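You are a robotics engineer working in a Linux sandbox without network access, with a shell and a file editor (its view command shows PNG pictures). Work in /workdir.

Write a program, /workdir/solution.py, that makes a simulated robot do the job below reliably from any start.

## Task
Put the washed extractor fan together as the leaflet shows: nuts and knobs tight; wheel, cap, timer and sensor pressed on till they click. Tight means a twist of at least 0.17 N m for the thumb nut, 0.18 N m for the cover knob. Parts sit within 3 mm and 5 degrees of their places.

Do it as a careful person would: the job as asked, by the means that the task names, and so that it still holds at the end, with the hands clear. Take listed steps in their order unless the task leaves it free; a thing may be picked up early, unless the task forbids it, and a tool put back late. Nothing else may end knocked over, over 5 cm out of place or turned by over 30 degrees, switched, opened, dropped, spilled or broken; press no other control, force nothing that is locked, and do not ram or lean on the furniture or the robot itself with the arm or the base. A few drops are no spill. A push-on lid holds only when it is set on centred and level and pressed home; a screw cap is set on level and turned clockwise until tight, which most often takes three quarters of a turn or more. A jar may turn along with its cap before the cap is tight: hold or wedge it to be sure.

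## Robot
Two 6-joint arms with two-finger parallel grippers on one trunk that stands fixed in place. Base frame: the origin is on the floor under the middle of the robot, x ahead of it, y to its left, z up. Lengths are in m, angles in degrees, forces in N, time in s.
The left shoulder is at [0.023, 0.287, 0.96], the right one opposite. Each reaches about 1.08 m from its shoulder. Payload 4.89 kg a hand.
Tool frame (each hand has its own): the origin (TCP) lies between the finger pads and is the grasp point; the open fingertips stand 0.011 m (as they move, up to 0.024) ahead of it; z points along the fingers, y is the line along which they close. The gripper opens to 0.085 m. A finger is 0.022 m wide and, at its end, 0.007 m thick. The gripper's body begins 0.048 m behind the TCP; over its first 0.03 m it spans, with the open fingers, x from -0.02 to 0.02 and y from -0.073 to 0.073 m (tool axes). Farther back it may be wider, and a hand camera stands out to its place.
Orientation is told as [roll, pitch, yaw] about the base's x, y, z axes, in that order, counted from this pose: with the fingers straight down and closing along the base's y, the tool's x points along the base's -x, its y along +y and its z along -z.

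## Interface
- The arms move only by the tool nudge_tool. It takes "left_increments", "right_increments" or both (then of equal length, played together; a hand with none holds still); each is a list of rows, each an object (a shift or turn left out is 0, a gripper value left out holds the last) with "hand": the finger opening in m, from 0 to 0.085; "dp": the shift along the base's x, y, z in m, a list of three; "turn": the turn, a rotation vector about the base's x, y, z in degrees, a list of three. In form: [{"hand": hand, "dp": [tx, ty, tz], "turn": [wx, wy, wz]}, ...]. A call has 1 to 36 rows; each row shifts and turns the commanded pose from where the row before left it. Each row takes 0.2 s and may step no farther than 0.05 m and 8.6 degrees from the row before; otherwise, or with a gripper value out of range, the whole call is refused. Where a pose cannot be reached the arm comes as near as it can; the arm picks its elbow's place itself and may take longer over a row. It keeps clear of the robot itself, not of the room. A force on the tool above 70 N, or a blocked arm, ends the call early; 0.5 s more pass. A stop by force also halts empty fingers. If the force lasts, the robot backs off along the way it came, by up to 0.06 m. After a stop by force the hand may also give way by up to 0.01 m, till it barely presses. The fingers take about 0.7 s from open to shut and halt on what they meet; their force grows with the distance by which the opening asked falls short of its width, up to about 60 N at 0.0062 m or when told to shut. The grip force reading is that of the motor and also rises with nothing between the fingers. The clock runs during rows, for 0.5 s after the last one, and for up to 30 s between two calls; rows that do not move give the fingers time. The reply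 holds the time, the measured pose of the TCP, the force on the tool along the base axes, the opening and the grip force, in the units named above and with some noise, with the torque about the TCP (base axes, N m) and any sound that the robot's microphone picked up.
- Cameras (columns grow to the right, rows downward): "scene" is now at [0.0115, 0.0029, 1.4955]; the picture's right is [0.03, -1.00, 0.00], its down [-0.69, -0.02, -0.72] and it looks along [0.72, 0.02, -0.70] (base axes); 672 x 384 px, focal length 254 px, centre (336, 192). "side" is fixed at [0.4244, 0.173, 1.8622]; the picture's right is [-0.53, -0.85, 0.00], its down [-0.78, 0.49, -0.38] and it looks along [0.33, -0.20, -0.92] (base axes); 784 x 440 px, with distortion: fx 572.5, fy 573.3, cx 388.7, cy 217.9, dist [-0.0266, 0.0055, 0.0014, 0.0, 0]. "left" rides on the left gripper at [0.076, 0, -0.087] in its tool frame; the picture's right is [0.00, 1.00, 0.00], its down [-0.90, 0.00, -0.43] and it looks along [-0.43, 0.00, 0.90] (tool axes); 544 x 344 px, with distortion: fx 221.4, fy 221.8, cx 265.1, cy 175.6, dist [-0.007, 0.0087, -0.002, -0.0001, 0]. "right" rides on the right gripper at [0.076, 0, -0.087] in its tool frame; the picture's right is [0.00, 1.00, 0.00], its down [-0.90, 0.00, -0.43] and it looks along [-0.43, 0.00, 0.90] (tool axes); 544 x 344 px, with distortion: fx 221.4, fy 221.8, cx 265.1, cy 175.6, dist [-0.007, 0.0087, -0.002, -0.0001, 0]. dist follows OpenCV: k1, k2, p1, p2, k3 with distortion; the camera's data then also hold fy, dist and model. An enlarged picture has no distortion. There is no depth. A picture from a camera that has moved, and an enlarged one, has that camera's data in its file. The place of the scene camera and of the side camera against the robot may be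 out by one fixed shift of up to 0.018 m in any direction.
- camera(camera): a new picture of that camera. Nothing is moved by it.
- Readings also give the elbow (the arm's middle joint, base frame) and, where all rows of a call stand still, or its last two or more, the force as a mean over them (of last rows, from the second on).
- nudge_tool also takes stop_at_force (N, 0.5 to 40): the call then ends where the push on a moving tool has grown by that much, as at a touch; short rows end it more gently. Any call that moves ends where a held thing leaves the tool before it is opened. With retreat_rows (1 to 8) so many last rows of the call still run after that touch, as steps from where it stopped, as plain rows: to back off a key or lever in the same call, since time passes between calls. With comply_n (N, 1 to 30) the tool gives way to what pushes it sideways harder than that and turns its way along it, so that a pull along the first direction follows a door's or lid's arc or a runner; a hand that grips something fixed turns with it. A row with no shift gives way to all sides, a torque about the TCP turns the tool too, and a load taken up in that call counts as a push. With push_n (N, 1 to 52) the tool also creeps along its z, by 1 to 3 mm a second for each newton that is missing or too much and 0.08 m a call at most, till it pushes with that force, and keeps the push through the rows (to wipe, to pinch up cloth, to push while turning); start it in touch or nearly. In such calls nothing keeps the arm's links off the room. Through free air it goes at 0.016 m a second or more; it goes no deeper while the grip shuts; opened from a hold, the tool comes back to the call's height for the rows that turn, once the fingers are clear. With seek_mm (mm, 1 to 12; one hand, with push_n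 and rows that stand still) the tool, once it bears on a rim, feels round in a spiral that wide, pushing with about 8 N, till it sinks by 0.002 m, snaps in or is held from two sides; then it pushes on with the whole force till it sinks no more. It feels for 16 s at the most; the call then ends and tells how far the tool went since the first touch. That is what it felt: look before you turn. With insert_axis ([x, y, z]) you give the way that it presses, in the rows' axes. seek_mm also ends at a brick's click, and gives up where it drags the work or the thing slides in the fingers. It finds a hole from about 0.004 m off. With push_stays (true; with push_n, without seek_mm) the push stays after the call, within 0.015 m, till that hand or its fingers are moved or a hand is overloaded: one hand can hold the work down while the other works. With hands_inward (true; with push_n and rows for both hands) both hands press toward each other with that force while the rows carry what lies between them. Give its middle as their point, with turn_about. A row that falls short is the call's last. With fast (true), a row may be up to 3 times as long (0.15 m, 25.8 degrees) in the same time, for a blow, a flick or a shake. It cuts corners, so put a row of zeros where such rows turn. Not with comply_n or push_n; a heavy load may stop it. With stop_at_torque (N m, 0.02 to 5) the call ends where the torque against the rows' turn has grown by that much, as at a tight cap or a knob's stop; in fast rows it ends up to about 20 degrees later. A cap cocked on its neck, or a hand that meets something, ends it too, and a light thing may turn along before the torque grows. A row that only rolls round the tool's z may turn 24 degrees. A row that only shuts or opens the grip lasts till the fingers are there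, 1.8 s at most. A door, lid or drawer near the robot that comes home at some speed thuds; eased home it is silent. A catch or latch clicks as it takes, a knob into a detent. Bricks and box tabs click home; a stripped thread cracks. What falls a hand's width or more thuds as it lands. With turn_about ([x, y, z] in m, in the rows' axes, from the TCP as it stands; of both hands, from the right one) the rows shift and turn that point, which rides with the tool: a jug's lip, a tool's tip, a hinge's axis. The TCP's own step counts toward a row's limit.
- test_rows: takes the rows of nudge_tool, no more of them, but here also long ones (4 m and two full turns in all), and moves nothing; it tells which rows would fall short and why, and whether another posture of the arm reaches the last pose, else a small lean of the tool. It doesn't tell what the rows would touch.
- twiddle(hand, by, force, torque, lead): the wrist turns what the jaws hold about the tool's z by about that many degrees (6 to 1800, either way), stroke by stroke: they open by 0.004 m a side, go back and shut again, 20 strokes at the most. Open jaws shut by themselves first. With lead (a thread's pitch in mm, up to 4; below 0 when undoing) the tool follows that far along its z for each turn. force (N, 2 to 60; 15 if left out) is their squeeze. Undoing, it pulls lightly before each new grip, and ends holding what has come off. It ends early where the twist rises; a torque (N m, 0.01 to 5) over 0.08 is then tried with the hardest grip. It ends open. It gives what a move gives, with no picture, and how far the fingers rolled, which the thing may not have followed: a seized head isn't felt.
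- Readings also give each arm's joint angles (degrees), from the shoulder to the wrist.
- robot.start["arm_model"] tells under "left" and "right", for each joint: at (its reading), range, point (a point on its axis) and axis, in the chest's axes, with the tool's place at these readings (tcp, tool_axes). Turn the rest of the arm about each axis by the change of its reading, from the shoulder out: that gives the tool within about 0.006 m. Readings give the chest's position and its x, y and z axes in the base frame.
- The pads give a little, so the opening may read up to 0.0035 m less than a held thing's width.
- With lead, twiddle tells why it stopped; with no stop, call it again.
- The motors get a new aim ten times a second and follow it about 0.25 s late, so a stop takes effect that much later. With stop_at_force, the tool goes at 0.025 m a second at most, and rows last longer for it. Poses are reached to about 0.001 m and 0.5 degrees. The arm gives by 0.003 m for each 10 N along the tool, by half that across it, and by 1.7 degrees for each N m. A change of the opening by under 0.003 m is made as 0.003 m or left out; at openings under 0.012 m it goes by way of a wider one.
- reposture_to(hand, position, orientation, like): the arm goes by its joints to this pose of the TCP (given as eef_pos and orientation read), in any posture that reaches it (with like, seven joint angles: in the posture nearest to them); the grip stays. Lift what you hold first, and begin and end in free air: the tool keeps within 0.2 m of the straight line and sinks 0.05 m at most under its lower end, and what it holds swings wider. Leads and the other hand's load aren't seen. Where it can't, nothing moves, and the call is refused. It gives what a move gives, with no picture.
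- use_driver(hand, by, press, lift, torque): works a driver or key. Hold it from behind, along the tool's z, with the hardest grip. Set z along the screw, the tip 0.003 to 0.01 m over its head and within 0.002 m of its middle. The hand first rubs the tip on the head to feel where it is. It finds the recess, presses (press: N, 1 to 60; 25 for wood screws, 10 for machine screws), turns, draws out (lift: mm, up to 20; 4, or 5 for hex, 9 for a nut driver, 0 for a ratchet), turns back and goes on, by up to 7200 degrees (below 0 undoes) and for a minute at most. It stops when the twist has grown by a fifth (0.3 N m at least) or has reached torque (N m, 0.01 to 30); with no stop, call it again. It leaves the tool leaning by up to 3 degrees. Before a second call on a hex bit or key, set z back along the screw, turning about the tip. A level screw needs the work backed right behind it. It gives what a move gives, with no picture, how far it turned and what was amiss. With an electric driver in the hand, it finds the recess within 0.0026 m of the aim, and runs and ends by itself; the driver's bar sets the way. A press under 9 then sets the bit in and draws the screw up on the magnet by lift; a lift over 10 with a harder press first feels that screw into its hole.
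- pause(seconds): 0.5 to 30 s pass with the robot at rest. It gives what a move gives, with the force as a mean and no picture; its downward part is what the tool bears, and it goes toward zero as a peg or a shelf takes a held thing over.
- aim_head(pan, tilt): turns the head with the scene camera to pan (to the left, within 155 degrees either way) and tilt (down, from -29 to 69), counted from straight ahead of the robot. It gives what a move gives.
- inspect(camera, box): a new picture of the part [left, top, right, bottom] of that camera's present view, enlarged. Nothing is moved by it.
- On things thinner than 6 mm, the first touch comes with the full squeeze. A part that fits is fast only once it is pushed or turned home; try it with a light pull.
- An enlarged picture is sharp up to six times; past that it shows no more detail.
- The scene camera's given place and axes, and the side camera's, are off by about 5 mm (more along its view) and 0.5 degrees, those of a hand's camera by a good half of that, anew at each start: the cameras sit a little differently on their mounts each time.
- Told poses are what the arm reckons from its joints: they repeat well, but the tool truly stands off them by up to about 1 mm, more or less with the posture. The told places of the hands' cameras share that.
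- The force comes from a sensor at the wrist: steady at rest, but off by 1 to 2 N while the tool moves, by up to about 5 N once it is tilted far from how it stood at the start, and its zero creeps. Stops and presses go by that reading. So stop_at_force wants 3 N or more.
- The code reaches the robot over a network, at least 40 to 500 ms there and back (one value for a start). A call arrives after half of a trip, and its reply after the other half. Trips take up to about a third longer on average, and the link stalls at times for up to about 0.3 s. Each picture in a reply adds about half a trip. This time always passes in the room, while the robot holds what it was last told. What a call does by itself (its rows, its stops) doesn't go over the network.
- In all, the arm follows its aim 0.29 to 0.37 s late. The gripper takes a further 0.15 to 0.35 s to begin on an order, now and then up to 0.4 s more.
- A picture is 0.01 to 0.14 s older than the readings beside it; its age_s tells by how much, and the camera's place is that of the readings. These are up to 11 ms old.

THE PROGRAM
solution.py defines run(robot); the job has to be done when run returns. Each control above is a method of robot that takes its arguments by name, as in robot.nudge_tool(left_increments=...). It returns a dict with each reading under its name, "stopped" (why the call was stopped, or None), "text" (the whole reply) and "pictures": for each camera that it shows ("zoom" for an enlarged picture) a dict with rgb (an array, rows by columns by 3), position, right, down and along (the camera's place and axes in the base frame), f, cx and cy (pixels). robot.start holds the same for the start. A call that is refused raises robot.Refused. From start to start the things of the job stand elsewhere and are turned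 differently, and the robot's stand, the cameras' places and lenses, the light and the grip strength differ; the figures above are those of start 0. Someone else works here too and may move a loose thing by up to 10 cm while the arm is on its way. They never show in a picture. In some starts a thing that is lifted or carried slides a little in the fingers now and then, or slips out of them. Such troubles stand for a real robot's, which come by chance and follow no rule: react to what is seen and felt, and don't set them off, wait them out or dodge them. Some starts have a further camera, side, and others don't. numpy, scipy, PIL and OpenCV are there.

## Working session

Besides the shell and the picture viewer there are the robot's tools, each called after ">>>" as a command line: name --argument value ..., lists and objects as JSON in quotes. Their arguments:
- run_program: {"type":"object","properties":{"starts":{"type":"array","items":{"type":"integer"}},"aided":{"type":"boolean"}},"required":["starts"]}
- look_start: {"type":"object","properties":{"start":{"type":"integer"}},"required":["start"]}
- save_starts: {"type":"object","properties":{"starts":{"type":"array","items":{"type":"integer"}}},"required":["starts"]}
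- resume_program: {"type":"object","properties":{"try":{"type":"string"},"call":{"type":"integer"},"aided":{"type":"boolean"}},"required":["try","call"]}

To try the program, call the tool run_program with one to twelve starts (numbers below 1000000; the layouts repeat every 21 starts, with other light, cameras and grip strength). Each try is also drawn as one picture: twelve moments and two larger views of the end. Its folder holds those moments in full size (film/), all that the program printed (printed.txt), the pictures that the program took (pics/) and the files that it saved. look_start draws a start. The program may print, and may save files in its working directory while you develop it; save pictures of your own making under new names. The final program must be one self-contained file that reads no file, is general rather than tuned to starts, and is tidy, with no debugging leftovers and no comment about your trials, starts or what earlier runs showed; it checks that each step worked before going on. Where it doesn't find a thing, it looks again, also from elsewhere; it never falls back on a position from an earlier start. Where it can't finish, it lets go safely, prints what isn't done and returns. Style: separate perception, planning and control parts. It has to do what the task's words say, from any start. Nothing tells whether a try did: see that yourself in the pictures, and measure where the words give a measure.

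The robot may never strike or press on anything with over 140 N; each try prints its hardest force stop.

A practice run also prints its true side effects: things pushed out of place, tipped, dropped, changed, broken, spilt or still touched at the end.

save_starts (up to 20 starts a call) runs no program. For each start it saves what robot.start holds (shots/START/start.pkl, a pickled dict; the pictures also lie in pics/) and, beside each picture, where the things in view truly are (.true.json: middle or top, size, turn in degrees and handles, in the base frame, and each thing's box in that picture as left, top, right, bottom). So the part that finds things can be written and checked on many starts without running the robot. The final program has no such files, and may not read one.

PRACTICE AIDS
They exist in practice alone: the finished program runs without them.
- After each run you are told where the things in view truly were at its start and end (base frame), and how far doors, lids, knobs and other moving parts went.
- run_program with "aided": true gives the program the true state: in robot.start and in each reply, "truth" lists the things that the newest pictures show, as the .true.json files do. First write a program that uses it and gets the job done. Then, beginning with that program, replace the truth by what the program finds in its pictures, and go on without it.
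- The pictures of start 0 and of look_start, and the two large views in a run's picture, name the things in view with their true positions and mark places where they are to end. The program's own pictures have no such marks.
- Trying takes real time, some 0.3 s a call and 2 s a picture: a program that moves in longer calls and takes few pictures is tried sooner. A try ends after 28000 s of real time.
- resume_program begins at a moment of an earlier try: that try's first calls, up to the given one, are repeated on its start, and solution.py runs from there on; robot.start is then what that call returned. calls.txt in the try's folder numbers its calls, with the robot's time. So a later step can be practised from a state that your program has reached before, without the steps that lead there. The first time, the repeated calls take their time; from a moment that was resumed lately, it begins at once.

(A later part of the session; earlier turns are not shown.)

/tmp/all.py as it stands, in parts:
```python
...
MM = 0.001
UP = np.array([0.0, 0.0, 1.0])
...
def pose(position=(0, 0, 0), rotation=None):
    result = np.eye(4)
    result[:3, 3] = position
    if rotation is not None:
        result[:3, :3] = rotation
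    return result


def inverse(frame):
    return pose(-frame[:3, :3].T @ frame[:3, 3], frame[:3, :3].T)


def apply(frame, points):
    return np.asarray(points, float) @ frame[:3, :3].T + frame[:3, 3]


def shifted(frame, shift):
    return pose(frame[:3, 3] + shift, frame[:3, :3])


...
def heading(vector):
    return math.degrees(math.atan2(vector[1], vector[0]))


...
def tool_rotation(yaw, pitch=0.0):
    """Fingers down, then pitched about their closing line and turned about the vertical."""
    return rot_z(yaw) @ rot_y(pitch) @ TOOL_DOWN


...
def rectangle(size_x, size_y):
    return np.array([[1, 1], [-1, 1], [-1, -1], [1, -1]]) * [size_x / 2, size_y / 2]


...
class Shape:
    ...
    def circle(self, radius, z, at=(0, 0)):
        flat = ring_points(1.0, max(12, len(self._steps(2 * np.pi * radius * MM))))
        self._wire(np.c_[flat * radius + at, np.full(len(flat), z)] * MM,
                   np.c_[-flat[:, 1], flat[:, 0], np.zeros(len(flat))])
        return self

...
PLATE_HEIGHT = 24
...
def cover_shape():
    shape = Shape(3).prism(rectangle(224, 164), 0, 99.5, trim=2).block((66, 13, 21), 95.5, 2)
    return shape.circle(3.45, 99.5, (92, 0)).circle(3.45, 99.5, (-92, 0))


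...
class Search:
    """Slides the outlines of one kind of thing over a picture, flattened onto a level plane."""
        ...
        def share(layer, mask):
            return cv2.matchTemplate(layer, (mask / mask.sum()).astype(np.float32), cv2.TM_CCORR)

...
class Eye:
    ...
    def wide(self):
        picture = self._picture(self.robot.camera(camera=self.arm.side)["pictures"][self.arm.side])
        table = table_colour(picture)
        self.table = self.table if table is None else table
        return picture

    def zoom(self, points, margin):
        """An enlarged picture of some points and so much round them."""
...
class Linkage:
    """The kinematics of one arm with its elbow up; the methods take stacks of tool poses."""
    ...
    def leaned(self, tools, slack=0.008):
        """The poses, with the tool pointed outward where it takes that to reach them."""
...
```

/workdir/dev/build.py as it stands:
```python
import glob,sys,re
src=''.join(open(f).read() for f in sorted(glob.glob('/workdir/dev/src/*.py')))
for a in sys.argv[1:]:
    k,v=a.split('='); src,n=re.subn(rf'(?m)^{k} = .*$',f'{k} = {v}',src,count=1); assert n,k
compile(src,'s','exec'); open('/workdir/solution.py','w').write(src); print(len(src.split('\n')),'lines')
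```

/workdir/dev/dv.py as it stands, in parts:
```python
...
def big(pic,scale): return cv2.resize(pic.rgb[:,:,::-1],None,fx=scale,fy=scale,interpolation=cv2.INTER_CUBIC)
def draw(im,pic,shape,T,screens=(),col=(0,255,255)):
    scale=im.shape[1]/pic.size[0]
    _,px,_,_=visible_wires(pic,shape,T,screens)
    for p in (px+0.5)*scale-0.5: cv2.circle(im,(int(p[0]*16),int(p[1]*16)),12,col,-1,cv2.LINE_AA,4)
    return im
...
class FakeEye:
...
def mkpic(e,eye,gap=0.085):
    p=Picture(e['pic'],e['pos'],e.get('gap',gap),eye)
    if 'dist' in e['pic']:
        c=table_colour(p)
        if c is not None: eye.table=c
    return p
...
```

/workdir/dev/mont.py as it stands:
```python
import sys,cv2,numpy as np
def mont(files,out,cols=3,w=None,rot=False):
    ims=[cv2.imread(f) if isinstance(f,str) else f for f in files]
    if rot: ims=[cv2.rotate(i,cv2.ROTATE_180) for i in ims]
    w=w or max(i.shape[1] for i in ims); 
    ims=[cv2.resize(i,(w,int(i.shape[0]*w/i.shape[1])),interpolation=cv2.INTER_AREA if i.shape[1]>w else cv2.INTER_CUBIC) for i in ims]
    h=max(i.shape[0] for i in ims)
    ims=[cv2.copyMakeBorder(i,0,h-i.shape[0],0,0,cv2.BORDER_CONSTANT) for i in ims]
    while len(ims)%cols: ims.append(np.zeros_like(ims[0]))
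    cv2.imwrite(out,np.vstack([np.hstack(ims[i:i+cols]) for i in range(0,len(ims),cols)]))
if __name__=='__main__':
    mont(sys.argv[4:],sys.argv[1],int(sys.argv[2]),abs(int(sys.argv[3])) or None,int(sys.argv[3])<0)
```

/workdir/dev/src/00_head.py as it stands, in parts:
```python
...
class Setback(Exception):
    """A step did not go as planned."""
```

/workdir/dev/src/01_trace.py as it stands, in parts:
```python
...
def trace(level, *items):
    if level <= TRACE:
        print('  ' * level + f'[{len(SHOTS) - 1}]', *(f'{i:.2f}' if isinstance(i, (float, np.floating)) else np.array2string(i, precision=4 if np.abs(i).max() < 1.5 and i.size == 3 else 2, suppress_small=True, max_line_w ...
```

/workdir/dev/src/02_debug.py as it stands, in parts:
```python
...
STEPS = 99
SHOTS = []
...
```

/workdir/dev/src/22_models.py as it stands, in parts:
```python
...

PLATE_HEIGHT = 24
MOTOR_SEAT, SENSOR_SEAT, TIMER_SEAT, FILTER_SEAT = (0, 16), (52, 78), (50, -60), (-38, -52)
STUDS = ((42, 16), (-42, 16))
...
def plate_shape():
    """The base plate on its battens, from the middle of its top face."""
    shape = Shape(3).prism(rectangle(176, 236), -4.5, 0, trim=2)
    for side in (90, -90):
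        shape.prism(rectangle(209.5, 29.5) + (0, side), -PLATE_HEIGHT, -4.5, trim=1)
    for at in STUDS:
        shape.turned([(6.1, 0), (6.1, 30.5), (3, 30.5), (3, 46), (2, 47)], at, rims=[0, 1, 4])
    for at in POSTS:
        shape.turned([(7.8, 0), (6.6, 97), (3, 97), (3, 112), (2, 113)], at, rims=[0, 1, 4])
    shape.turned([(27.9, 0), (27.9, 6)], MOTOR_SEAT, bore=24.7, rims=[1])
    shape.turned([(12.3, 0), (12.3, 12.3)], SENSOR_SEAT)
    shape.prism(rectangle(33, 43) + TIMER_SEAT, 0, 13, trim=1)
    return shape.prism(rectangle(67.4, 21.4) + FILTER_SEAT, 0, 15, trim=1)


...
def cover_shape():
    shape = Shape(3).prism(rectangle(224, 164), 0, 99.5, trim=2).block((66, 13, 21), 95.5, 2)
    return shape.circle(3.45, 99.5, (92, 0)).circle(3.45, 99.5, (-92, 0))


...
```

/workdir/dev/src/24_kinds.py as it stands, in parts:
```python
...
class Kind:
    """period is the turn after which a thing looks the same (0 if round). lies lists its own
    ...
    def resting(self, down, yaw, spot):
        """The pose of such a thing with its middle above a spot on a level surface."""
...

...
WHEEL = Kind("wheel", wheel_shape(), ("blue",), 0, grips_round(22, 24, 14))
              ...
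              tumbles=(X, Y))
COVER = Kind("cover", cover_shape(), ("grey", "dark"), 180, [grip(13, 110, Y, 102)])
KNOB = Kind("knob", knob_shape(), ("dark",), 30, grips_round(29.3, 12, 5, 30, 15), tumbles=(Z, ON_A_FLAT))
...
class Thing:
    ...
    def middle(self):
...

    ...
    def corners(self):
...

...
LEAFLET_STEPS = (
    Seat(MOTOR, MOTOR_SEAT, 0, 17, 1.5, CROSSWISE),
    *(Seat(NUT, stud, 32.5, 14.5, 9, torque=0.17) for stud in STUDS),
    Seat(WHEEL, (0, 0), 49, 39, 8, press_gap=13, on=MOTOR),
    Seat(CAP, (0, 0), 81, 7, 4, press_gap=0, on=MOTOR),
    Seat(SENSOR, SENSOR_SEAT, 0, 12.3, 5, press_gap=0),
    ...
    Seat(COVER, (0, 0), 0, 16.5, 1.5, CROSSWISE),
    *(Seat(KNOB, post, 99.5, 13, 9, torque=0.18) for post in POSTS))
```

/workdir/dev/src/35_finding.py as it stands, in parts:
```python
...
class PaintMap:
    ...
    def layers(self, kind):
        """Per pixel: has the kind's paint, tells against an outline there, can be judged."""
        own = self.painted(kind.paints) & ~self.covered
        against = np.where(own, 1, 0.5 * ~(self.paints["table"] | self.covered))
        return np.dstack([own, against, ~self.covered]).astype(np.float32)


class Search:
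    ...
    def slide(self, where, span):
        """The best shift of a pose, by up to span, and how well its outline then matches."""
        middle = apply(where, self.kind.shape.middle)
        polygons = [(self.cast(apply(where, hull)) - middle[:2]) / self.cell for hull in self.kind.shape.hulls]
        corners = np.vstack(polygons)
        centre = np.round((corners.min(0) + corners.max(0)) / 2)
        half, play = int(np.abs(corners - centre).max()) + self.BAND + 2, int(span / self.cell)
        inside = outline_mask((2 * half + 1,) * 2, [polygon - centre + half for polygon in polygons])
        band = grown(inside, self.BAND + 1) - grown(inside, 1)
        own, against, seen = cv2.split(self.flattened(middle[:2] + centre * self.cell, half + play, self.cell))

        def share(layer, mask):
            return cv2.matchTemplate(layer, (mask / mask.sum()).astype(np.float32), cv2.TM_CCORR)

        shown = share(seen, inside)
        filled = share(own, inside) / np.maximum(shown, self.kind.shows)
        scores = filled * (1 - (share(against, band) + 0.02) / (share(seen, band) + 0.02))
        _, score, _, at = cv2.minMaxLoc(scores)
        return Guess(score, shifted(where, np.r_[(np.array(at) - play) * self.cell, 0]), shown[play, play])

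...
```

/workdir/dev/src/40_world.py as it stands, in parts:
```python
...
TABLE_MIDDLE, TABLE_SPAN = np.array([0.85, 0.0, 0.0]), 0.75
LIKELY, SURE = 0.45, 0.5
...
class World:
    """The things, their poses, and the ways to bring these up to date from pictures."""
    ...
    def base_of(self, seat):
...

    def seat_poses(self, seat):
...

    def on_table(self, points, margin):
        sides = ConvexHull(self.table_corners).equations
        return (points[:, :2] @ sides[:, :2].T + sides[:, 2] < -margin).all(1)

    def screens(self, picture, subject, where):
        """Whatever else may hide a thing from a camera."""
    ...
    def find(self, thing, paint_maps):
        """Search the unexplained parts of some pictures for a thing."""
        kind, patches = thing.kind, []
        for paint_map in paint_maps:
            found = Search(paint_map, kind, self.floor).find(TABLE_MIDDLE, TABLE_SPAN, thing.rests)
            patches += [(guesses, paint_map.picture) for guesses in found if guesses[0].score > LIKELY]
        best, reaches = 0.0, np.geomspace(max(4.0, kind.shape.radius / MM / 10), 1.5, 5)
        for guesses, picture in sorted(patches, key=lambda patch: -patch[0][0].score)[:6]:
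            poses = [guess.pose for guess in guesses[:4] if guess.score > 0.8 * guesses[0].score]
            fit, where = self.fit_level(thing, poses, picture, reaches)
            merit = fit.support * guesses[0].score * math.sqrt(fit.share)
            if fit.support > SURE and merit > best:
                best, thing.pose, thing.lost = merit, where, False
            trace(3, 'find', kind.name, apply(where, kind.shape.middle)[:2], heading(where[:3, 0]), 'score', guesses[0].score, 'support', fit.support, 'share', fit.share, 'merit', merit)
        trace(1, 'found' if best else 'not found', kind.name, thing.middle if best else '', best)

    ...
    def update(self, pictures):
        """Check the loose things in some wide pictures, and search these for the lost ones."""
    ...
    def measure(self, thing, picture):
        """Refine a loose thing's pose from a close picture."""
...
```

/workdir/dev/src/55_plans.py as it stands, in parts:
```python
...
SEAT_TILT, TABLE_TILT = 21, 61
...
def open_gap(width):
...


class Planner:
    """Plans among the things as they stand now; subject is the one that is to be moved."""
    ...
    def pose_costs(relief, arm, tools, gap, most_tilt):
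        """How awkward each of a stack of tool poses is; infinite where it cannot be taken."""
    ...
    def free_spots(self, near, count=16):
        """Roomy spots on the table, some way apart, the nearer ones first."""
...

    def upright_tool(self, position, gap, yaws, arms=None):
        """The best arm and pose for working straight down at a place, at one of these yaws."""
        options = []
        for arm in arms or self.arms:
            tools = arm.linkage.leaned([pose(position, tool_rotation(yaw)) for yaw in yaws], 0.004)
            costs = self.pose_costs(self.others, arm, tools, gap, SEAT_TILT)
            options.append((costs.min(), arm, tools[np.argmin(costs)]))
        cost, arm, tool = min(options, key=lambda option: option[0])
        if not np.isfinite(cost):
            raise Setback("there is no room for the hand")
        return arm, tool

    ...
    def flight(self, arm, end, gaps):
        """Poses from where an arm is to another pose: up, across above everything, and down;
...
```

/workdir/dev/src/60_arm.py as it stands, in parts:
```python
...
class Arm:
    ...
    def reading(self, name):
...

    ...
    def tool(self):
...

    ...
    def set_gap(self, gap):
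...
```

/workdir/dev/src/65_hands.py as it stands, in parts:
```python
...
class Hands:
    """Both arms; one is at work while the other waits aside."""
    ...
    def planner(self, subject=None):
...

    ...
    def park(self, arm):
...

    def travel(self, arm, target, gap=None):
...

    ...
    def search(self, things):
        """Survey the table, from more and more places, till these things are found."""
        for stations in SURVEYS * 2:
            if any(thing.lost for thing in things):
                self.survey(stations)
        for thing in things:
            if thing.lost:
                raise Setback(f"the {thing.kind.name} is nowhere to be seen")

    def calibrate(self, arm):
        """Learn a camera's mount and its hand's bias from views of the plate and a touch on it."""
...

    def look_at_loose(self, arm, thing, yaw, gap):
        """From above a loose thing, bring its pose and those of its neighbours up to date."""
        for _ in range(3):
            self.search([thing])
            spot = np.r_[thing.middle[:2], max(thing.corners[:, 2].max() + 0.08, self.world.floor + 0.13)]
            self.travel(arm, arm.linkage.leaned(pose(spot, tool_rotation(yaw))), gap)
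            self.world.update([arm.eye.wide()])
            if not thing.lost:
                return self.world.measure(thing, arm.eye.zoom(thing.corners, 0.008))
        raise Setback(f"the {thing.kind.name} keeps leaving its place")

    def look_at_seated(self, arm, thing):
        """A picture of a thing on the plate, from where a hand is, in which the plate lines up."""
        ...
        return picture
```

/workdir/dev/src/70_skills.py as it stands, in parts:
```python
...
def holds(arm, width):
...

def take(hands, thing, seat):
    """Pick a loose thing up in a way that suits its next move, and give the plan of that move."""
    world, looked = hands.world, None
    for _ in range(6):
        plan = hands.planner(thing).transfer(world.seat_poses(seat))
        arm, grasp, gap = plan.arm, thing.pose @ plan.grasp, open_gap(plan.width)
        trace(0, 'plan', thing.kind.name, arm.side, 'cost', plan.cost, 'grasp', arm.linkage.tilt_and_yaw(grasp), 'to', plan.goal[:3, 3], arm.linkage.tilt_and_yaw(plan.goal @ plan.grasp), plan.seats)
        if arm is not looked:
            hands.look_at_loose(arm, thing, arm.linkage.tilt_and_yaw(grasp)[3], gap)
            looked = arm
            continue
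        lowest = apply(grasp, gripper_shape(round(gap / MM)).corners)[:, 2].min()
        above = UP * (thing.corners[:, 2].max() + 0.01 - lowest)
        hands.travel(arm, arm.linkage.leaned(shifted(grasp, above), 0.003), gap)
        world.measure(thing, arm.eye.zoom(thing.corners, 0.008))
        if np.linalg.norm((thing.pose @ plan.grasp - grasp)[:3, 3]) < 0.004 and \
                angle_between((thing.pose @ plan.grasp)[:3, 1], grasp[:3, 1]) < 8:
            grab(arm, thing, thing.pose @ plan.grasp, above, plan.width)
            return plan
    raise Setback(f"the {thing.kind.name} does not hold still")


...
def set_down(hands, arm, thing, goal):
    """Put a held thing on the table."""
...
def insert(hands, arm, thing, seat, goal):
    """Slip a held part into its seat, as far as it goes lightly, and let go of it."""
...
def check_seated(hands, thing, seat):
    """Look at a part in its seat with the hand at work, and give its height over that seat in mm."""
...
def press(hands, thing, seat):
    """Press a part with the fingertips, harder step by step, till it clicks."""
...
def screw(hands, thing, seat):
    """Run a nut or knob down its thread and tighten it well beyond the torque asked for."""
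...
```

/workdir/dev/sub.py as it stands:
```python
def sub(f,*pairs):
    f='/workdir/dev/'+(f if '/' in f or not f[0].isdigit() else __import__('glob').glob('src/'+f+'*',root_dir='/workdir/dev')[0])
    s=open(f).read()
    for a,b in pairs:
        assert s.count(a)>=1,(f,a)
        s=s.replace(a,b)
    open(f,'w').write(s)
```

>>> run_program --starts '[0]' --aided true

```text
start 0: the program ran to its end; ended at 207 s after 79 calls; force stops 0; side effects: none; picture: runs/017_start0/film.png
truly, at the start (base frame, m): fan motor middle [0.851, -0.19, 0.784], turned -162.0 degrees; filter cassette middle [0.786, -0.395, 0.765], turned -123.0 degrees; fan cover middle [0.875, 0.325, 0.798], turned 43.0 degrees; thumb nut middle [0.777, -0.188, 0.746], turned 57.0 degrees; thumb nut middle [0.909, -0.283, 0.746], turned -103.0 degrees; blower wheel middle [0.651, -0.225, 0.756], turned 5.0 degrees; shaft cap middle [0.809, -0.313, 0.746], turned -147.0 degrees; timer module middle [0.662, -0.13, 0.753], turned 66.0 degrees; humidity sensor middle [0.669, -0.359, 0.749], turned 5.0 degrees; cover knob middle [0.688, 0.341, 0.75], turned -52.0 degrees; cover knob middle [0.703, 0.245, 0.75], turned 160.0 degrees
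truly, at the end (base frame, m): fan motor middle [0.814, 0.016, 0.808], turned -90.0 degrees; filter cassette middle [0.786, -0.395, 0.765], turned -123.0 degrees; fan cover middle [0.875, 0.325, 0.798], turned 43.0 degrees; thumb nut middle [0.806, -0.14, 0.746], turned -62.0 degrees; thumb nut middle [0.909, -0.283, 0.746], turned -103.0 degrees; blower wheel middle [0.651, -0.225, 0.756], turned 5.0 degrees; shaft cap middle [0.809, -0.313, 0.746], turned -147.0 degrees; timer module middle [0.662, -0.13, 0.753], turned 66.0 degrees; humidity sensor middle [0.669, -0.359, 0.749], turned 5.0 degrees; cover knob middle [0.688, 0.341, 0.75], turned -52.0 degrees; cover knob middle [0.703, 0.245, 0.75], turned 160.0 degrees; leaflet middle [1.097, -0.123, 0.873], turned -85.0 degrees
pped in row 13 (right hand): the force on the tool changed by as much as was asked; the commanded pose now lies on the row's line, as far along as 
[27] inserted to 0.00 off [-0.2  -0.26]
  [28] align [ 0.32 -0.02] support 0.77 evidence 123.65 bias [0.2851 0.254  0.3   ]
  [28] seated motor [-0.21  0.13  0.25 -0.55 -0.19 -0.2 ] support 0.72 share 0.56
[28] DONE motor 0.25 188.00
[28] plan thumb nut right cost 1.02 grasp [ 0.    0.    0.   14.95] to [0.8573 0.0162 0.7965] [ 0.    0.    0.   14.96] True
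    [29] confirm timer score 0.82 shown 1.00 support 0.86 share 0.77 moved [0.36 5.8 ]
    [29] confirm cap score 0.78 shown 1.00 support 0.77 share 0.80 moved [0.47 0.23]
    [29] confirm thumb nut score 0.88 shown 1.00 support 0.65 share 0.59 moved [-0.91 -0.6 ]
    [29] confirm thumb nut score 0.95 shown 0.99 support 0.78 share 0.27 moved [ 3.44 -1.52]
    [29] confirm filter score 0.93 shown 0.80 support 0.55 share 0.56 moved [ 2.28 -4.36]
  [30] measure thumb nut support 0.92 share 0.59 moved [0.94 0.52] turn -2.25
[30] plan thumb nut right cost 1.02 grasp [ 0.    0.    0.   12.65] to [0.8573 0.0162 0.7965] [ 0.    0.    0.   14.96] True
  [31] measure thumb nut support 0.92 share 0.59 moved [-0.05 -0.18] turn -0.48
    [31] right 201.30 6 {'stop_at_force': 5} [ 0.7775 -0.1882  0.7679] [ 0.1  0.  12. ] F [-0.5  0.1  0.5] T 0.01 gap 34.10
    [31] right 207.00 22  [ 0.8313 -0.0499  0.9203] [-0.2  0.4 13.9] F [-0.4  0.6 -0.1] T 0.01 gap 0.00 heard: thud stopped in row 14 (right hand): the held thing left the tool; the commanded pose is now the measured one
   ~~~~~~~~^^^^^^^^^^^^^
  File "solution.py", line 1797, in fit_part
    insert(hands, plan.arm, thing, seat, plan.goal)
    ~~~~~~^^^^^^^^^^^^^^^^^^^^^^^^^^^^^^^^^^^^^^^^^
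  File "solution.py", line 1667, in insert
    hands.travel(arm, arm.linkage.leaned(tool_for(thing, goal, seat.entry + 10), 0.003))
    ~~~~~~~~~~~~^^^^^^^^^^^^^^^^^^^^^^^^^^^^^^^^^^^^^^^^^^^^^^^^^^^^^^^^^^^^^^^^^^^^^^^^
  File "solution.py", line 1535, in travel
    self.fly(arm, target, gap)
    ~~~~~~~~^^^^^^^^^^^^^^^^^^
  File "solution.py", line 1526, in fly
    arm.follow(poses, gap, risen)
    ~~~~~~~~~~^^^^^^^^^^^^^^^^^^^
  File "solution.py", line 1479, in follow
    raise Setback(f"the {self.side} arm fell short ({self.reply['stopped'] or 'out of reach'})")
<run_path>.Setback: the right arm fell short (stopped in row 14 (right hand): the held thing left the tool; the commanded pose is now the measured one)

real 137 cpu 20
```

```bash
cd /workdir; sed -n 14,52p runs/017_start0/printed.txt | cut -c1-230
```

```text
  [15] calibrate [ 0.91 -0.95 -4.15 -0.02 -0.29 -0.34 -1.17 -0.87  0.27] support 0.82
    [17] right 98.20 12 {'stop_at_force': 4} [0.7546 0.0646 0.7877] [-0.1  0.1 25.7] F [-0.3  0.   0.6] T 0.01 gap 0.00 stopped in row 8 (right hand): the force on the tool changed by as much as was asked; the commanded pose now l
  [17] calibrate [ 0.58 -0.05  0.06  0.   -0.17  0.31 -0.04  0.05 -0.37] support 0.78
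  [17] mount [ 1.49 -1.   -4.09] [-0.0239 -0.4653 -0.0283] bias [ 0.0371 -0.0529  0.3   ] plate [0.8153 0.0002 0.764 ] 0.08
  [21] calibrate [ 1.23 -1.27  2.27 -0.08  0.11  0.14 -0.33 -0.18  0.02] support 0.79
    [23] left 140.10 11 {'stop_at_force': 4} [0.7548 0.0649 0.7881] [ -0.2  -0.1 -17.2] F [ 0.7  0.3 -0.3] T 0.01 gap 0.00 stopped in row 8 (left hand): the force on the tool changed by as much as was asked; the commanded pose now
  [23] calibrate [ 0.58 -0.19 -0.19 -0.05 -0.13  0.1   0.01 -0.04 -0.13] support 0.77
  [23] mount [ 1.82 -1.47  2.08] [-0.1254 -0.0214  0.2356] bias [ 0.3205  0.2121 -0.1   ] plate [0.8153 0.0002 0.764 ] -0.04
[23] plan motor right cost 0.52 grasp [  0.     0.     0.   -28.07] to [0.8153 0.0162 0.764 ] [ 0.    0.    0.   44.96] True
    [24] confirm cap score 0.73 shown 1.00 support 0.75 share 0.81 moved [-2.23 -1.94]
    [24] confirm sensor score 0.91 shown 1.00 support 0.83 share 0.65 moved [-4.21 -4.4 ]
    [24] confirm thumb nut score 0.89 shown 1.00 support 0.85 share 0.58 moved [-1.39  1.38]
    [24] confirm filter score 0.92 shown 1.00 support 0.75 share 0.74 moved [-2.14 -1.79]
    [24] confirm motor score 0.87 shown 1.00 support 0.70 share 0.63 moved [-1.5  -3.02]
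  [25] measure motor support 0.80 share 0.64 moved [0.63 0.18] turn 0.36
[25] plan motor right cost 0.52 grasp [  0.    0.    0.  -27.3] to [0.8153 0.0162 0.764 ] [ 0.    0.    0.   44.96] True
  [26] measure motor support 0.78 share 0.58 moved [ 0.42 -0.15] turn 0.00
    [26] right 164.60 17 {'stop_at_force': 5} [ 0.8512 -0.1911  0.7976] [  0.   -0.4 -27.1] F [0.  0.  0.4] T 0.01 gap 26.00
  [27] held motor [ 0.13  0.05 -0.01  0.07  0.76 -0.02] support 0.71 share 0.41 | free [ 0.13  0.05 -0.01  0.07  0.78 -0.02] 0.70
  [27] align [-0.25 -0.31] support 0.78 evidence 125.92 bias [ 0.0371 -0.0529  0.3   ]
    [27] right 182.00 13 {'stop_at_force': 6} [0.8149 0.0158 0.8215] [ 0.  -0.9 45. ] F [-0.3  0.2 -1.3] T 0.00 gap 16.10 stopped in row 13 (right hand): the force on the tool changed by as much as was asked; the commanded pose no
[27] inserted to 0.00 off [-0.2  -0.26]
  [28] align [ 0.32 -0.02] support 0.77 evidence 123.65 bias [0.2851 0.254  0.3   ]
  [28] seated motor [-0.21  0.13  0.25 -0.55 -0.19 -0.2 ] support 0.72 share 0.56
[28] DONE motor 0.25 188.00
[28] plan thumb nut right cost 1.02 grasp [ 0.    0.    0.   14.95] to [0.8573 0.0162 0.7965] [ 0.    0.    0.   14.96] True
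    [29] confirm timer score 0.82 shown 1.00 support 0.86 share 0.77 moved [0.36 5.8 ]
    [29] confirm cap score 0.78 shown 1.00 support 0.77 share 0.80 moved [0.47 0.23]
    [29] confirm thumb nut score 0.88 shown 1.00 support 0.65 share 0.59 moved [-0.91 -0.6 ]
    [29] confirm thumb nut score 0.95 shown 0.99 support 0.78 share 0.27 moved [ 3.44 -1.52]
    [29] confirm filter score 0.93 shown 0.80 support 0.55 share 0.56 moved [ 2.28 -4.36]
  [30] measure thumb nut support 0.92 share 0.59 moved [0.94 0.52] turn -2.25
[30] plan thumb nut right cost 1.02 grasp [ 0.    0.    0.   12.65] to [0.8573 0.0162 0.7965] [ 0.    0.    0.   14.96] True
  [31] measure thumb nut support 0.92 share 0.59 moved [-0.05 -0.18] turn -0.48
    [31] right 201.30 6 {'stop_at_force': 5} [ 0.7775 -0.1882  0.7679] [ 0.1  0.  12. ] F [-0.5  0.1  0.5] T 0.01 gap 34.10
    [31] right 207.00 22  [ 0.8313 -0.0499  0.9203] [-0.2  0.4 13.9] F [-0.4  0.6 -0.1] T 0.01 gap 0.00 heard: thud stopped in row 14 (right hand): the held thing left the tool; the commanded pose is now the measured one
   ~~~~~~~~^^^^^^^^^^^^^
  File "solution.py", line 1797, in fit_part
    insert(hands, plan.arm, thing, seat, plan.goal)
```

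View /workdir/runs/017_start0/film.png

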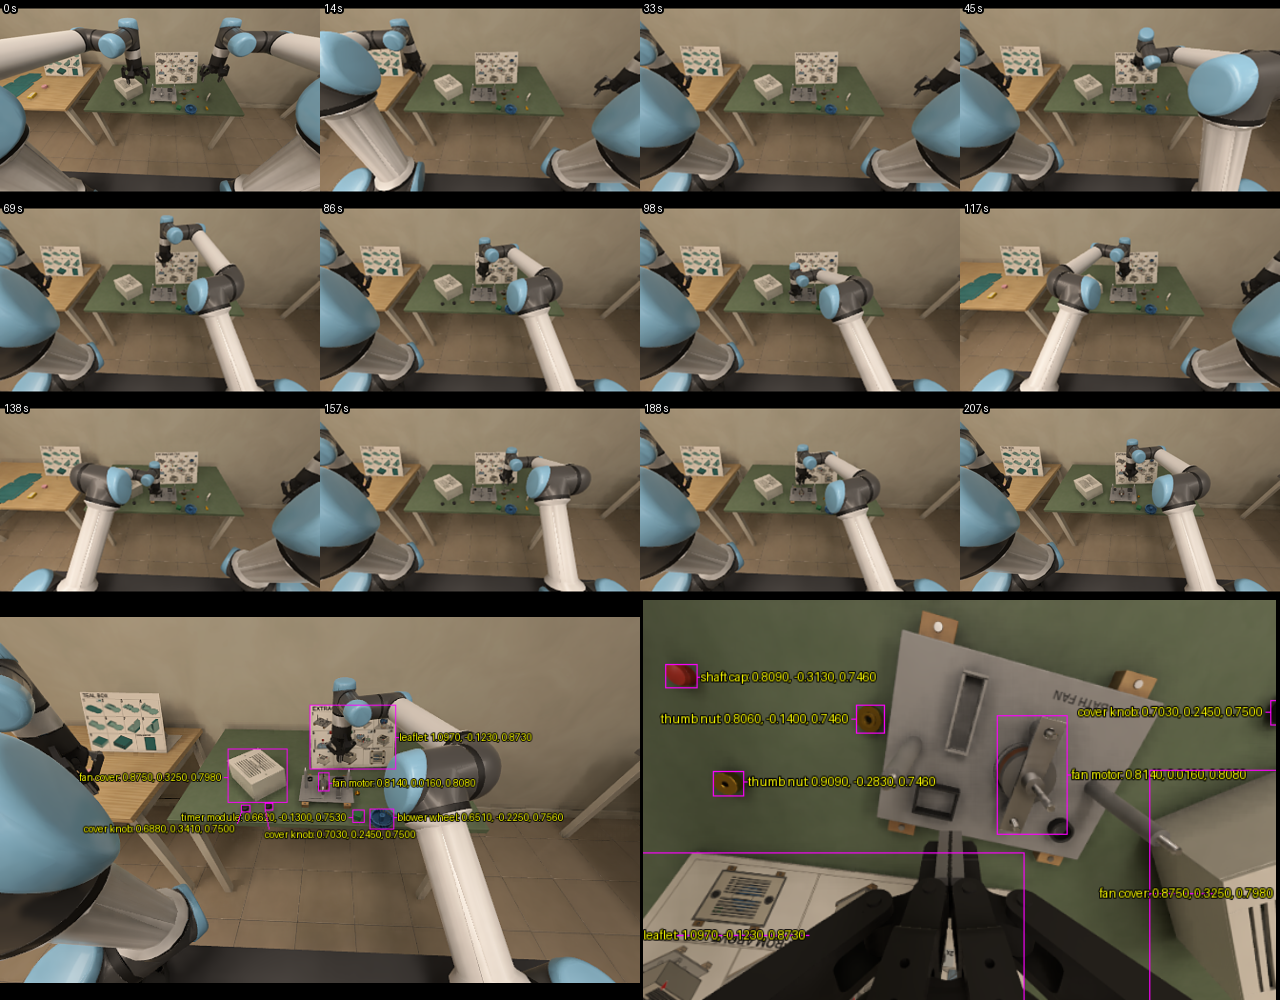

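```bash
cd /workdir/dev; cat ../runs/017_start0/calls.txt | awk '{printf "%s:%s%s ",$1,$2,substr($4,1,1)}'; echo; cat >> dv.py <<'E'
def load(run): return pickle.load(open(glob.glob(f'/workdir/runs/{run}*/log.pkl' if 'start' not in run else f'/workdir/runs/{run}/log.pkl')[0],'rb'))
def state(e,table=None):
    W=World(); W.floor=e['floor']
    for t,(n,p,lost,fixed,fallen,held) in zip(W.things,e['things']): t.pose,t.lost,t.fixed,t.fallen,t.held=(None if p is None else p.copy()),lost,fixed,fallen,held
    eye=FakeEye(); eye.mount,eye.bias,eye.table=e['mount'],e['bias'].copy(),table
    W.table_corners=np.array([[.6,-.7],[.6,.7],[1.3,.7],[1.3,-.7]])
    return W,mkpic(e,eye)
class FArm:
    def __init__(s,h,tool=None):
        st=pickle.load(open(f'/workdir/shots/0/start.pkl','rb')); s.side=h; s.linkage=Linkage(st['arm_model'][h],pose(st['chest position'])); s.tool=tool
def overlay(e,scale=1,W=None):
    W0,p=state(e); W=W or W0; im=big(p,scale)
    for t in W.things:
        if not t.lost:
            T=t.pose if t.held is None else p.tool@t.held
            draw(im,p,t.kind.shape,inverse(p.camera)@T,W.screens(p,t,T))
    return im
E
cat > /tmp/t.py <<'E'
from dv import *
L=load('017'); W,p=state(L[31]); nut=W.things[7]
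g=pose([.7775,-.1882,.7679],tool_rotation(12)); nut.held=inverse(g)@nut.pose
a=FArm('right',g); P,n=Planner(W,[a]).flight(a,pose([.8573,.0162,.7965+.0245+.0275],tool_rotation(15)),[.024]); print(n,P[:,:3,3])
E
export PYTHONPATH=$PYTHONPATH:/workdir/dev; python /tmp/t.py
```

```text
1:4.5n 2:8.4n 3:13.7n 4:13.9c 5:17.1n 6:17.2c 7:21.1n 8:21.2c 9:24.2n 10:24.4c 11:27.4n 12:27.6c 13:32.6n 14:37.9n 15:38.1c 16:41.3n 17:41.5c 18:45.3n 19:45.5c 20:48.5n 21:48.7c 22:51.7n 23:51.9c 24:68.9n 25:69.0i 26:74.8n 27:75.0i 28:80.6n 29:80.8i 30:86.4n 31:86.6i 32:92.7n 33:92.8c 34:95.5n 35:95.6c 36:98.2n 37:105.3n 38:111.0n 39:111.2i 40:117.0n 41:117.2i 42:122.8n 43:122.9i 44:128.5n 45:128.7i 46:134.8n 47:134.9c 48:137.6n 49:137.8c 50:140.1n 51:146.9n 52:153.6n 53:153.8c 54:154.2i 55:157.4n 56:157.7i 57:159.0n 58:160.3n 59:164.6n 60:166.4n 61:173.0n 62:173.2i 63:174.6n 64:175.8n 65:177.1n 66:178.3n 67:182.0n 68:184.1n 69:188.0n 70:188.2i 71:193.3n 72:193.4c 73:193.9i 74:197.7n 75:197.9i 76:199.3n 77:201.3n 78:203.4n 79:207.0n 
8 [[ 0.777 -0.188  0.768]
 [ 0.777 -0.188  0.787]
 [ 0.777 -0.188  0.806]
 [ 0.777 -0.188  0.825]
 [ 0.777 -0.188  0.844]
 [ 0.777 -0.188  0.863]
 [ 0.777 -0.188  0.882]
 [ 0.777 -0.188  0.901]
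 [ 0.777 -0.188  0.92 ]
 [ 0.777 -0.188  0.92 ]
 [ 0.791 -0.154  0.92 ]
 [ 0.804 -0.12   0.92 ]
 [ 0.817 -0.086  0.92 ]
 [ 0.831 -0.052  0.92 ]
 [ 0.844 -0.018  0.92 ]
 [ 0.857  0.016  0.92 ]
 [ 0.857  0.016  0.92 ]
 [ 0.857  0.016  0.92 ]
 [ 0.857  0.016  0.902]
 [ 0.857  0.016  0.884]
 [ 0.857  0.016  0.866]
 [ 0.857  0.016  0.848]]
```

```bash
cd /workdir/dev; python - <<'E'
from sub import sub
sub('35',('''        """Per pixel: has the kind's paint, tells against an outline there, can be judged."""
        own = self.painted(kind.paints) & ~self.covered
        against = np.where(own, 1, 0.5 * ~(self.paints["table"] | self.covered))
        return np.dstack([own, against, ~self.covered]).astype(np.float32)''','''        """Per pixel: has the kind's paint, tells against an outline there, and can be judged
        inside an outline and outside it."""
        painted = self.painted(kind.paints)
        against = np.where(painted, 1, 0.5 * ~self.paints["table"]) * ~self.covered
        return np.dstack([painted & ~self.covered, against, ~self.covered, ~(painted & self.covered)]).astype(np.float32)'''),
("own, against, seen = cv2.split(","own, against, seen, beside = cv2.split("),("(share(seen, band) + 0.02)","(share(beside, band) + 0.02)"))
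sub('40',('''        for paint_map in paint_maps:
            found = Search(paint_map, kind, self.floor).find(TABLE_MIDDLE, TABLE_SPAN, thing.rests)
            patches += [(guesses, paint_map.picture) for guesses in found if guesses[0].score > LIKELY]
''','''        floors = [self.floor] + ([self.floor_at(self.plate.middle)] if thing.fallen else [])
        for paint_map, floor in product(paint_maps, floors):
            for guesses in Search(paint_map, kind, floor).find(TABLE_MIDDLE, TABLE_SPAN, thing.rests):
                spot = apply(guesses[0].pose, kind.shape.middle)
                if guesses[0].score > LIKELY and (not thing.fallen or self.floor_at(spot) == floor):
                    patches.append((guesses, paint_map.picture))
'''),('''    def on_table(self''','''    def floor_at(self, spot):
        """The height of the table, or of the plate or its cover where these are."""
        if (np.abs(apply(inverse(self.plate.pose), spot)[:2]) > PLATE_SIZE * MM / 2).any():
            return self.floor
        closed = any(thing.kind is COVER and thing.fixed for thing in self.things)
        return self.plate.pose[2, 3] + closed * COVER_HEIGHT * MM

    def on_table(self'''))
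sub('22',("PLATE_HEIGHT = 24\n","PLATE_SIZE, PLATE_HEIGHT, COVER_HEIGHT = np.array([176, 236]), 24, 99.5\n"),("rectangle(176, 236)","rectangle(*PLATE_SIZE)"),
("rectangle(224, 164), 0, 99.5","rectangle(224, 164), 0, COVER_HEIGHT"),("shape.circle(3.45, 99.5, (92, 0)).circle(3.45, 99.5, (-92, 0))","shape.circle(3.45, COVER_HEIGHT, (92, 0)).circle(3.45, COVER_HEIGHT, (-92, 0))"))
sub('24',("post, 99.5","post, COVER_HEIGHT"),('''COVER = Kind("cover", cover_shape(), ("grey", "dark"), 180''','''COVER = Kind("cover", cover_shape(), ("grey", "dark"), 180'''))
sub('55',('''    def upright_tool(self''','''    def way_down(self, arm):
        """Where on the table an arm can best put down what it holds."""
        thing, options = self.subject, []
        for spot, down in product(self.free_spots(arm.tool[:3, 3]), thing.kind.lies + thing.kind.tumbles):
            stops = np.array([thing.kind.resting(down, yaw, spot) for yaw in range(0, 360, 15)])
            costs = self.pose_costs(self.others, arm, stops @ inverse(thing.held), open_gap(arm.gap), TABLE_TILT)
            options.append((costs.min() + np.linalg.norm(spot - arm.tool[:3, 3]), stops[np.argmin(costs)]))
        cost, stop = min(options, key=lambda option: option[0], default=(np.inf, None))
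        if not np.isfinite(cost):
            raise Setback(f"there is no room to put the {thing.kind.name} down")
        return stop

    def upright_tool(self'''))
sub('65',('''        for _ in range(3):
            self.search([thing])
            spot = np.r_[thing.middle[:2], max(thing.corners[:, 2].max() + 0.08, self.world.floor + 0.13)]
            self.travel(arm, arm.linkage.leaned(pose(spot, tool_rotation(yaw))), gap)
            self.world.update([arm.eye.wide()])
            if not thing.lost:
                return self.world.measure(thing, arm.eye.zoom(thing.corners, 0.008))
        raise Setback(f"the {thing.kind.name} keeps leaving its place")
''','''        seen_at = thing.middle
        self.look_down(arm, np.r_[seen_at[:2], max(thing.corners[:, 2].max() + 0.08, self.world.floor + 0.13)], yaw, gap)
        if thing.lost or np.linalg.norm(thing.middle - seen_at) > 0.025:
            raise Setback(f"the {thing.kind.name} is not where it was")
        self.world.measure(thing, arm.eye.zoom(thing.corners, 0.008))
'''),('''    def look_at_loose(''','''    def look_down(self, arm, position, yaw, gap):
        self.travel(arm, arm.linkage.leaned(pose(position, tool_rotation(yaw))), gap)
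        self.world.update([arm.eye.wide()])

    def find_again(self, thing):
        """Look for a lost thing round the place where it was, and then all over the table."""
        arm = min(self.arms, key=lambda arm: np.linalg.norm(arm.linkage.base - thing.middle))
        for roll in (0, 120, -120):
            if thing.lost:
                away = np.linalg.norm((thing.middle - arm.linkage.base)[:2])
                position = thing.middle + (arm.linkage.base - thing.middle) * max(1 - 0.86 / away, 0)
                position[2] = self.world.floor + 0.22
                self.look_down(arm, position, heading(position - arm.linkage.base) - roll, 0)
        self.search([thing])

    def look_at_loose('''))
sub('70',('''    for _ in range(6):
        plan = hands''','''    if thing.lost:
        hands.find_again(thing)
    for _ in range(6):
        plan = hands'''))
E
cat > src/80_job.py <<'E'


# ======================================================================================
# The job
# ======================================================================================

ATTEMPTS = 8


def choose(world, seat):
    """The loose part for a seat that lies nearest to it."""
    loose = [thing for thing in world.things if thing.kind is seat.kind and not thing.fixed]
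    place = world.seat_poses(seat)[0, :3, 3]
    return min(loose, key=lambda thing: np.linalg.norm(thing.middle - place))


def measure_base(hands, seat):
    """Measure the part that another is to sit on."""
    base = hands.world.base_of(seat)
    arm, tool = hands.planner().upright_tool(base.pose[:3, 3] + UP * 0.14, 0.05, range(0, 360, 15), [hands.working])
    hands.travel(arm, tool, 0.05)
    hands.world.measure(base, hands.look_at_seated(arm, base))


def bring(hands, thing, seat):
    """Get a part into its seat, by way of the table where it has to be turned or handed on."""
    for _ in range(5):
        plan = take(hands, thing, seat)
        if plan.seats:
            return insert(hands, plan.arm, thing, seat, plan.goal)
        set_down(hands, plan.arm, thing, plan.goal)
    raise Setback(f"the {thing.kind.name} does not get to its seat")


def fasten(hands, thing, seat):
    if seat.press_gap is not None:
        press(hands, thing, seat)
    if seat.torque is not None:
        screw(hands, thing, seat)
    height = check_seated(hands, thing, seat)
    trace(0, 'DONE', thing.kind.name, height, hands.working.reply["clock"])
    if abs(height) > 2:
        raise Setback(f"the {thing.kind.name} stands {height:.1f} mm off its seat")
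    thing.pose = shifted(thing.pose, -UP * height * MM)


def recover(hands, thing):
    """Get the hand empty and free again after a setback."""
    arm = hands.working
    if thing.held is not None and arm.gap < 0.008:
        thing.pose, thing.held = thing.kind.resting(-UP, 0, np.r_[arm.tool[:2, 3], hands.world.floor]), None
        thing.lost = thing.fallen = True
    elif thing.held is not None:
        set_down(hands, arm, thing, hands.planner(thing).way_down(arm))
    elif arm.reading("gripper_force") > 5 and arm.gap > 0.003:
        arm.set_gap(open_gap(arm.gap))


def fit_part(hands, seat):
    """Do one of the leaflet's steps."""
    thing, failed = choose(hands.world, seat), False
    if seat.kind is WHEEL:
        measure_base(hands, seat)
    for _ in range(ATTEMPTS):
        try:
            if failed:
                recover(hands, thing)
            if not thing.fixed:
                bring(hands, thing, seat)
            return fasten(hands, thing, seat)
        except Setback as setback:
            print(f"Setback: {setback}")
            failed = True
    raise Setback(f"the {seat.kind.name} could not be fitted")


def run(robot):
    world = World()
    hands = Hands(robot, world)
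    for arm in hands.arms:
        hands.park(arm)
    hands.search(world.things)
    for arm in reversed(hands.arms):
        hands.calibrate(arm)
    for seat in LEAFLET_STEPS[:STEPS]:
        fit_part(hands, seat)
    hands.park(hands.working)
E
python - <<'E'
from sub import sub
sub('01',("print('  ' * level + f'[{len(SHOTS) - 1}]', *","LOG.append(' '.join(map(str, ('  ' * level + f'[{len(SHOTS) - 1}]', *"),("for i in items))","for i in items)))))"),("TRACE = 2\n","TRACE = 2\nLOG = []\n_print = print\ndef print(*a): LOG.append(' '.join(map(str, a))); _print(*a)\n"))
sub('99',("print('real',","open('trace.txt', 'w').write('\\n'.join(LOG) + '\\n'); print('real',"),("format_exc()[-900:]","format_exc()[-400:]"))
sub('60',('''notes = [l[:150] for''','''notes = [re.sub(r" \\((left|right) hand\\)|; the commanded.*|the force on the tool changed by as much as was asked", "", l)[:260] for'''))
E
python build.py
```

```text
1922 lines
```

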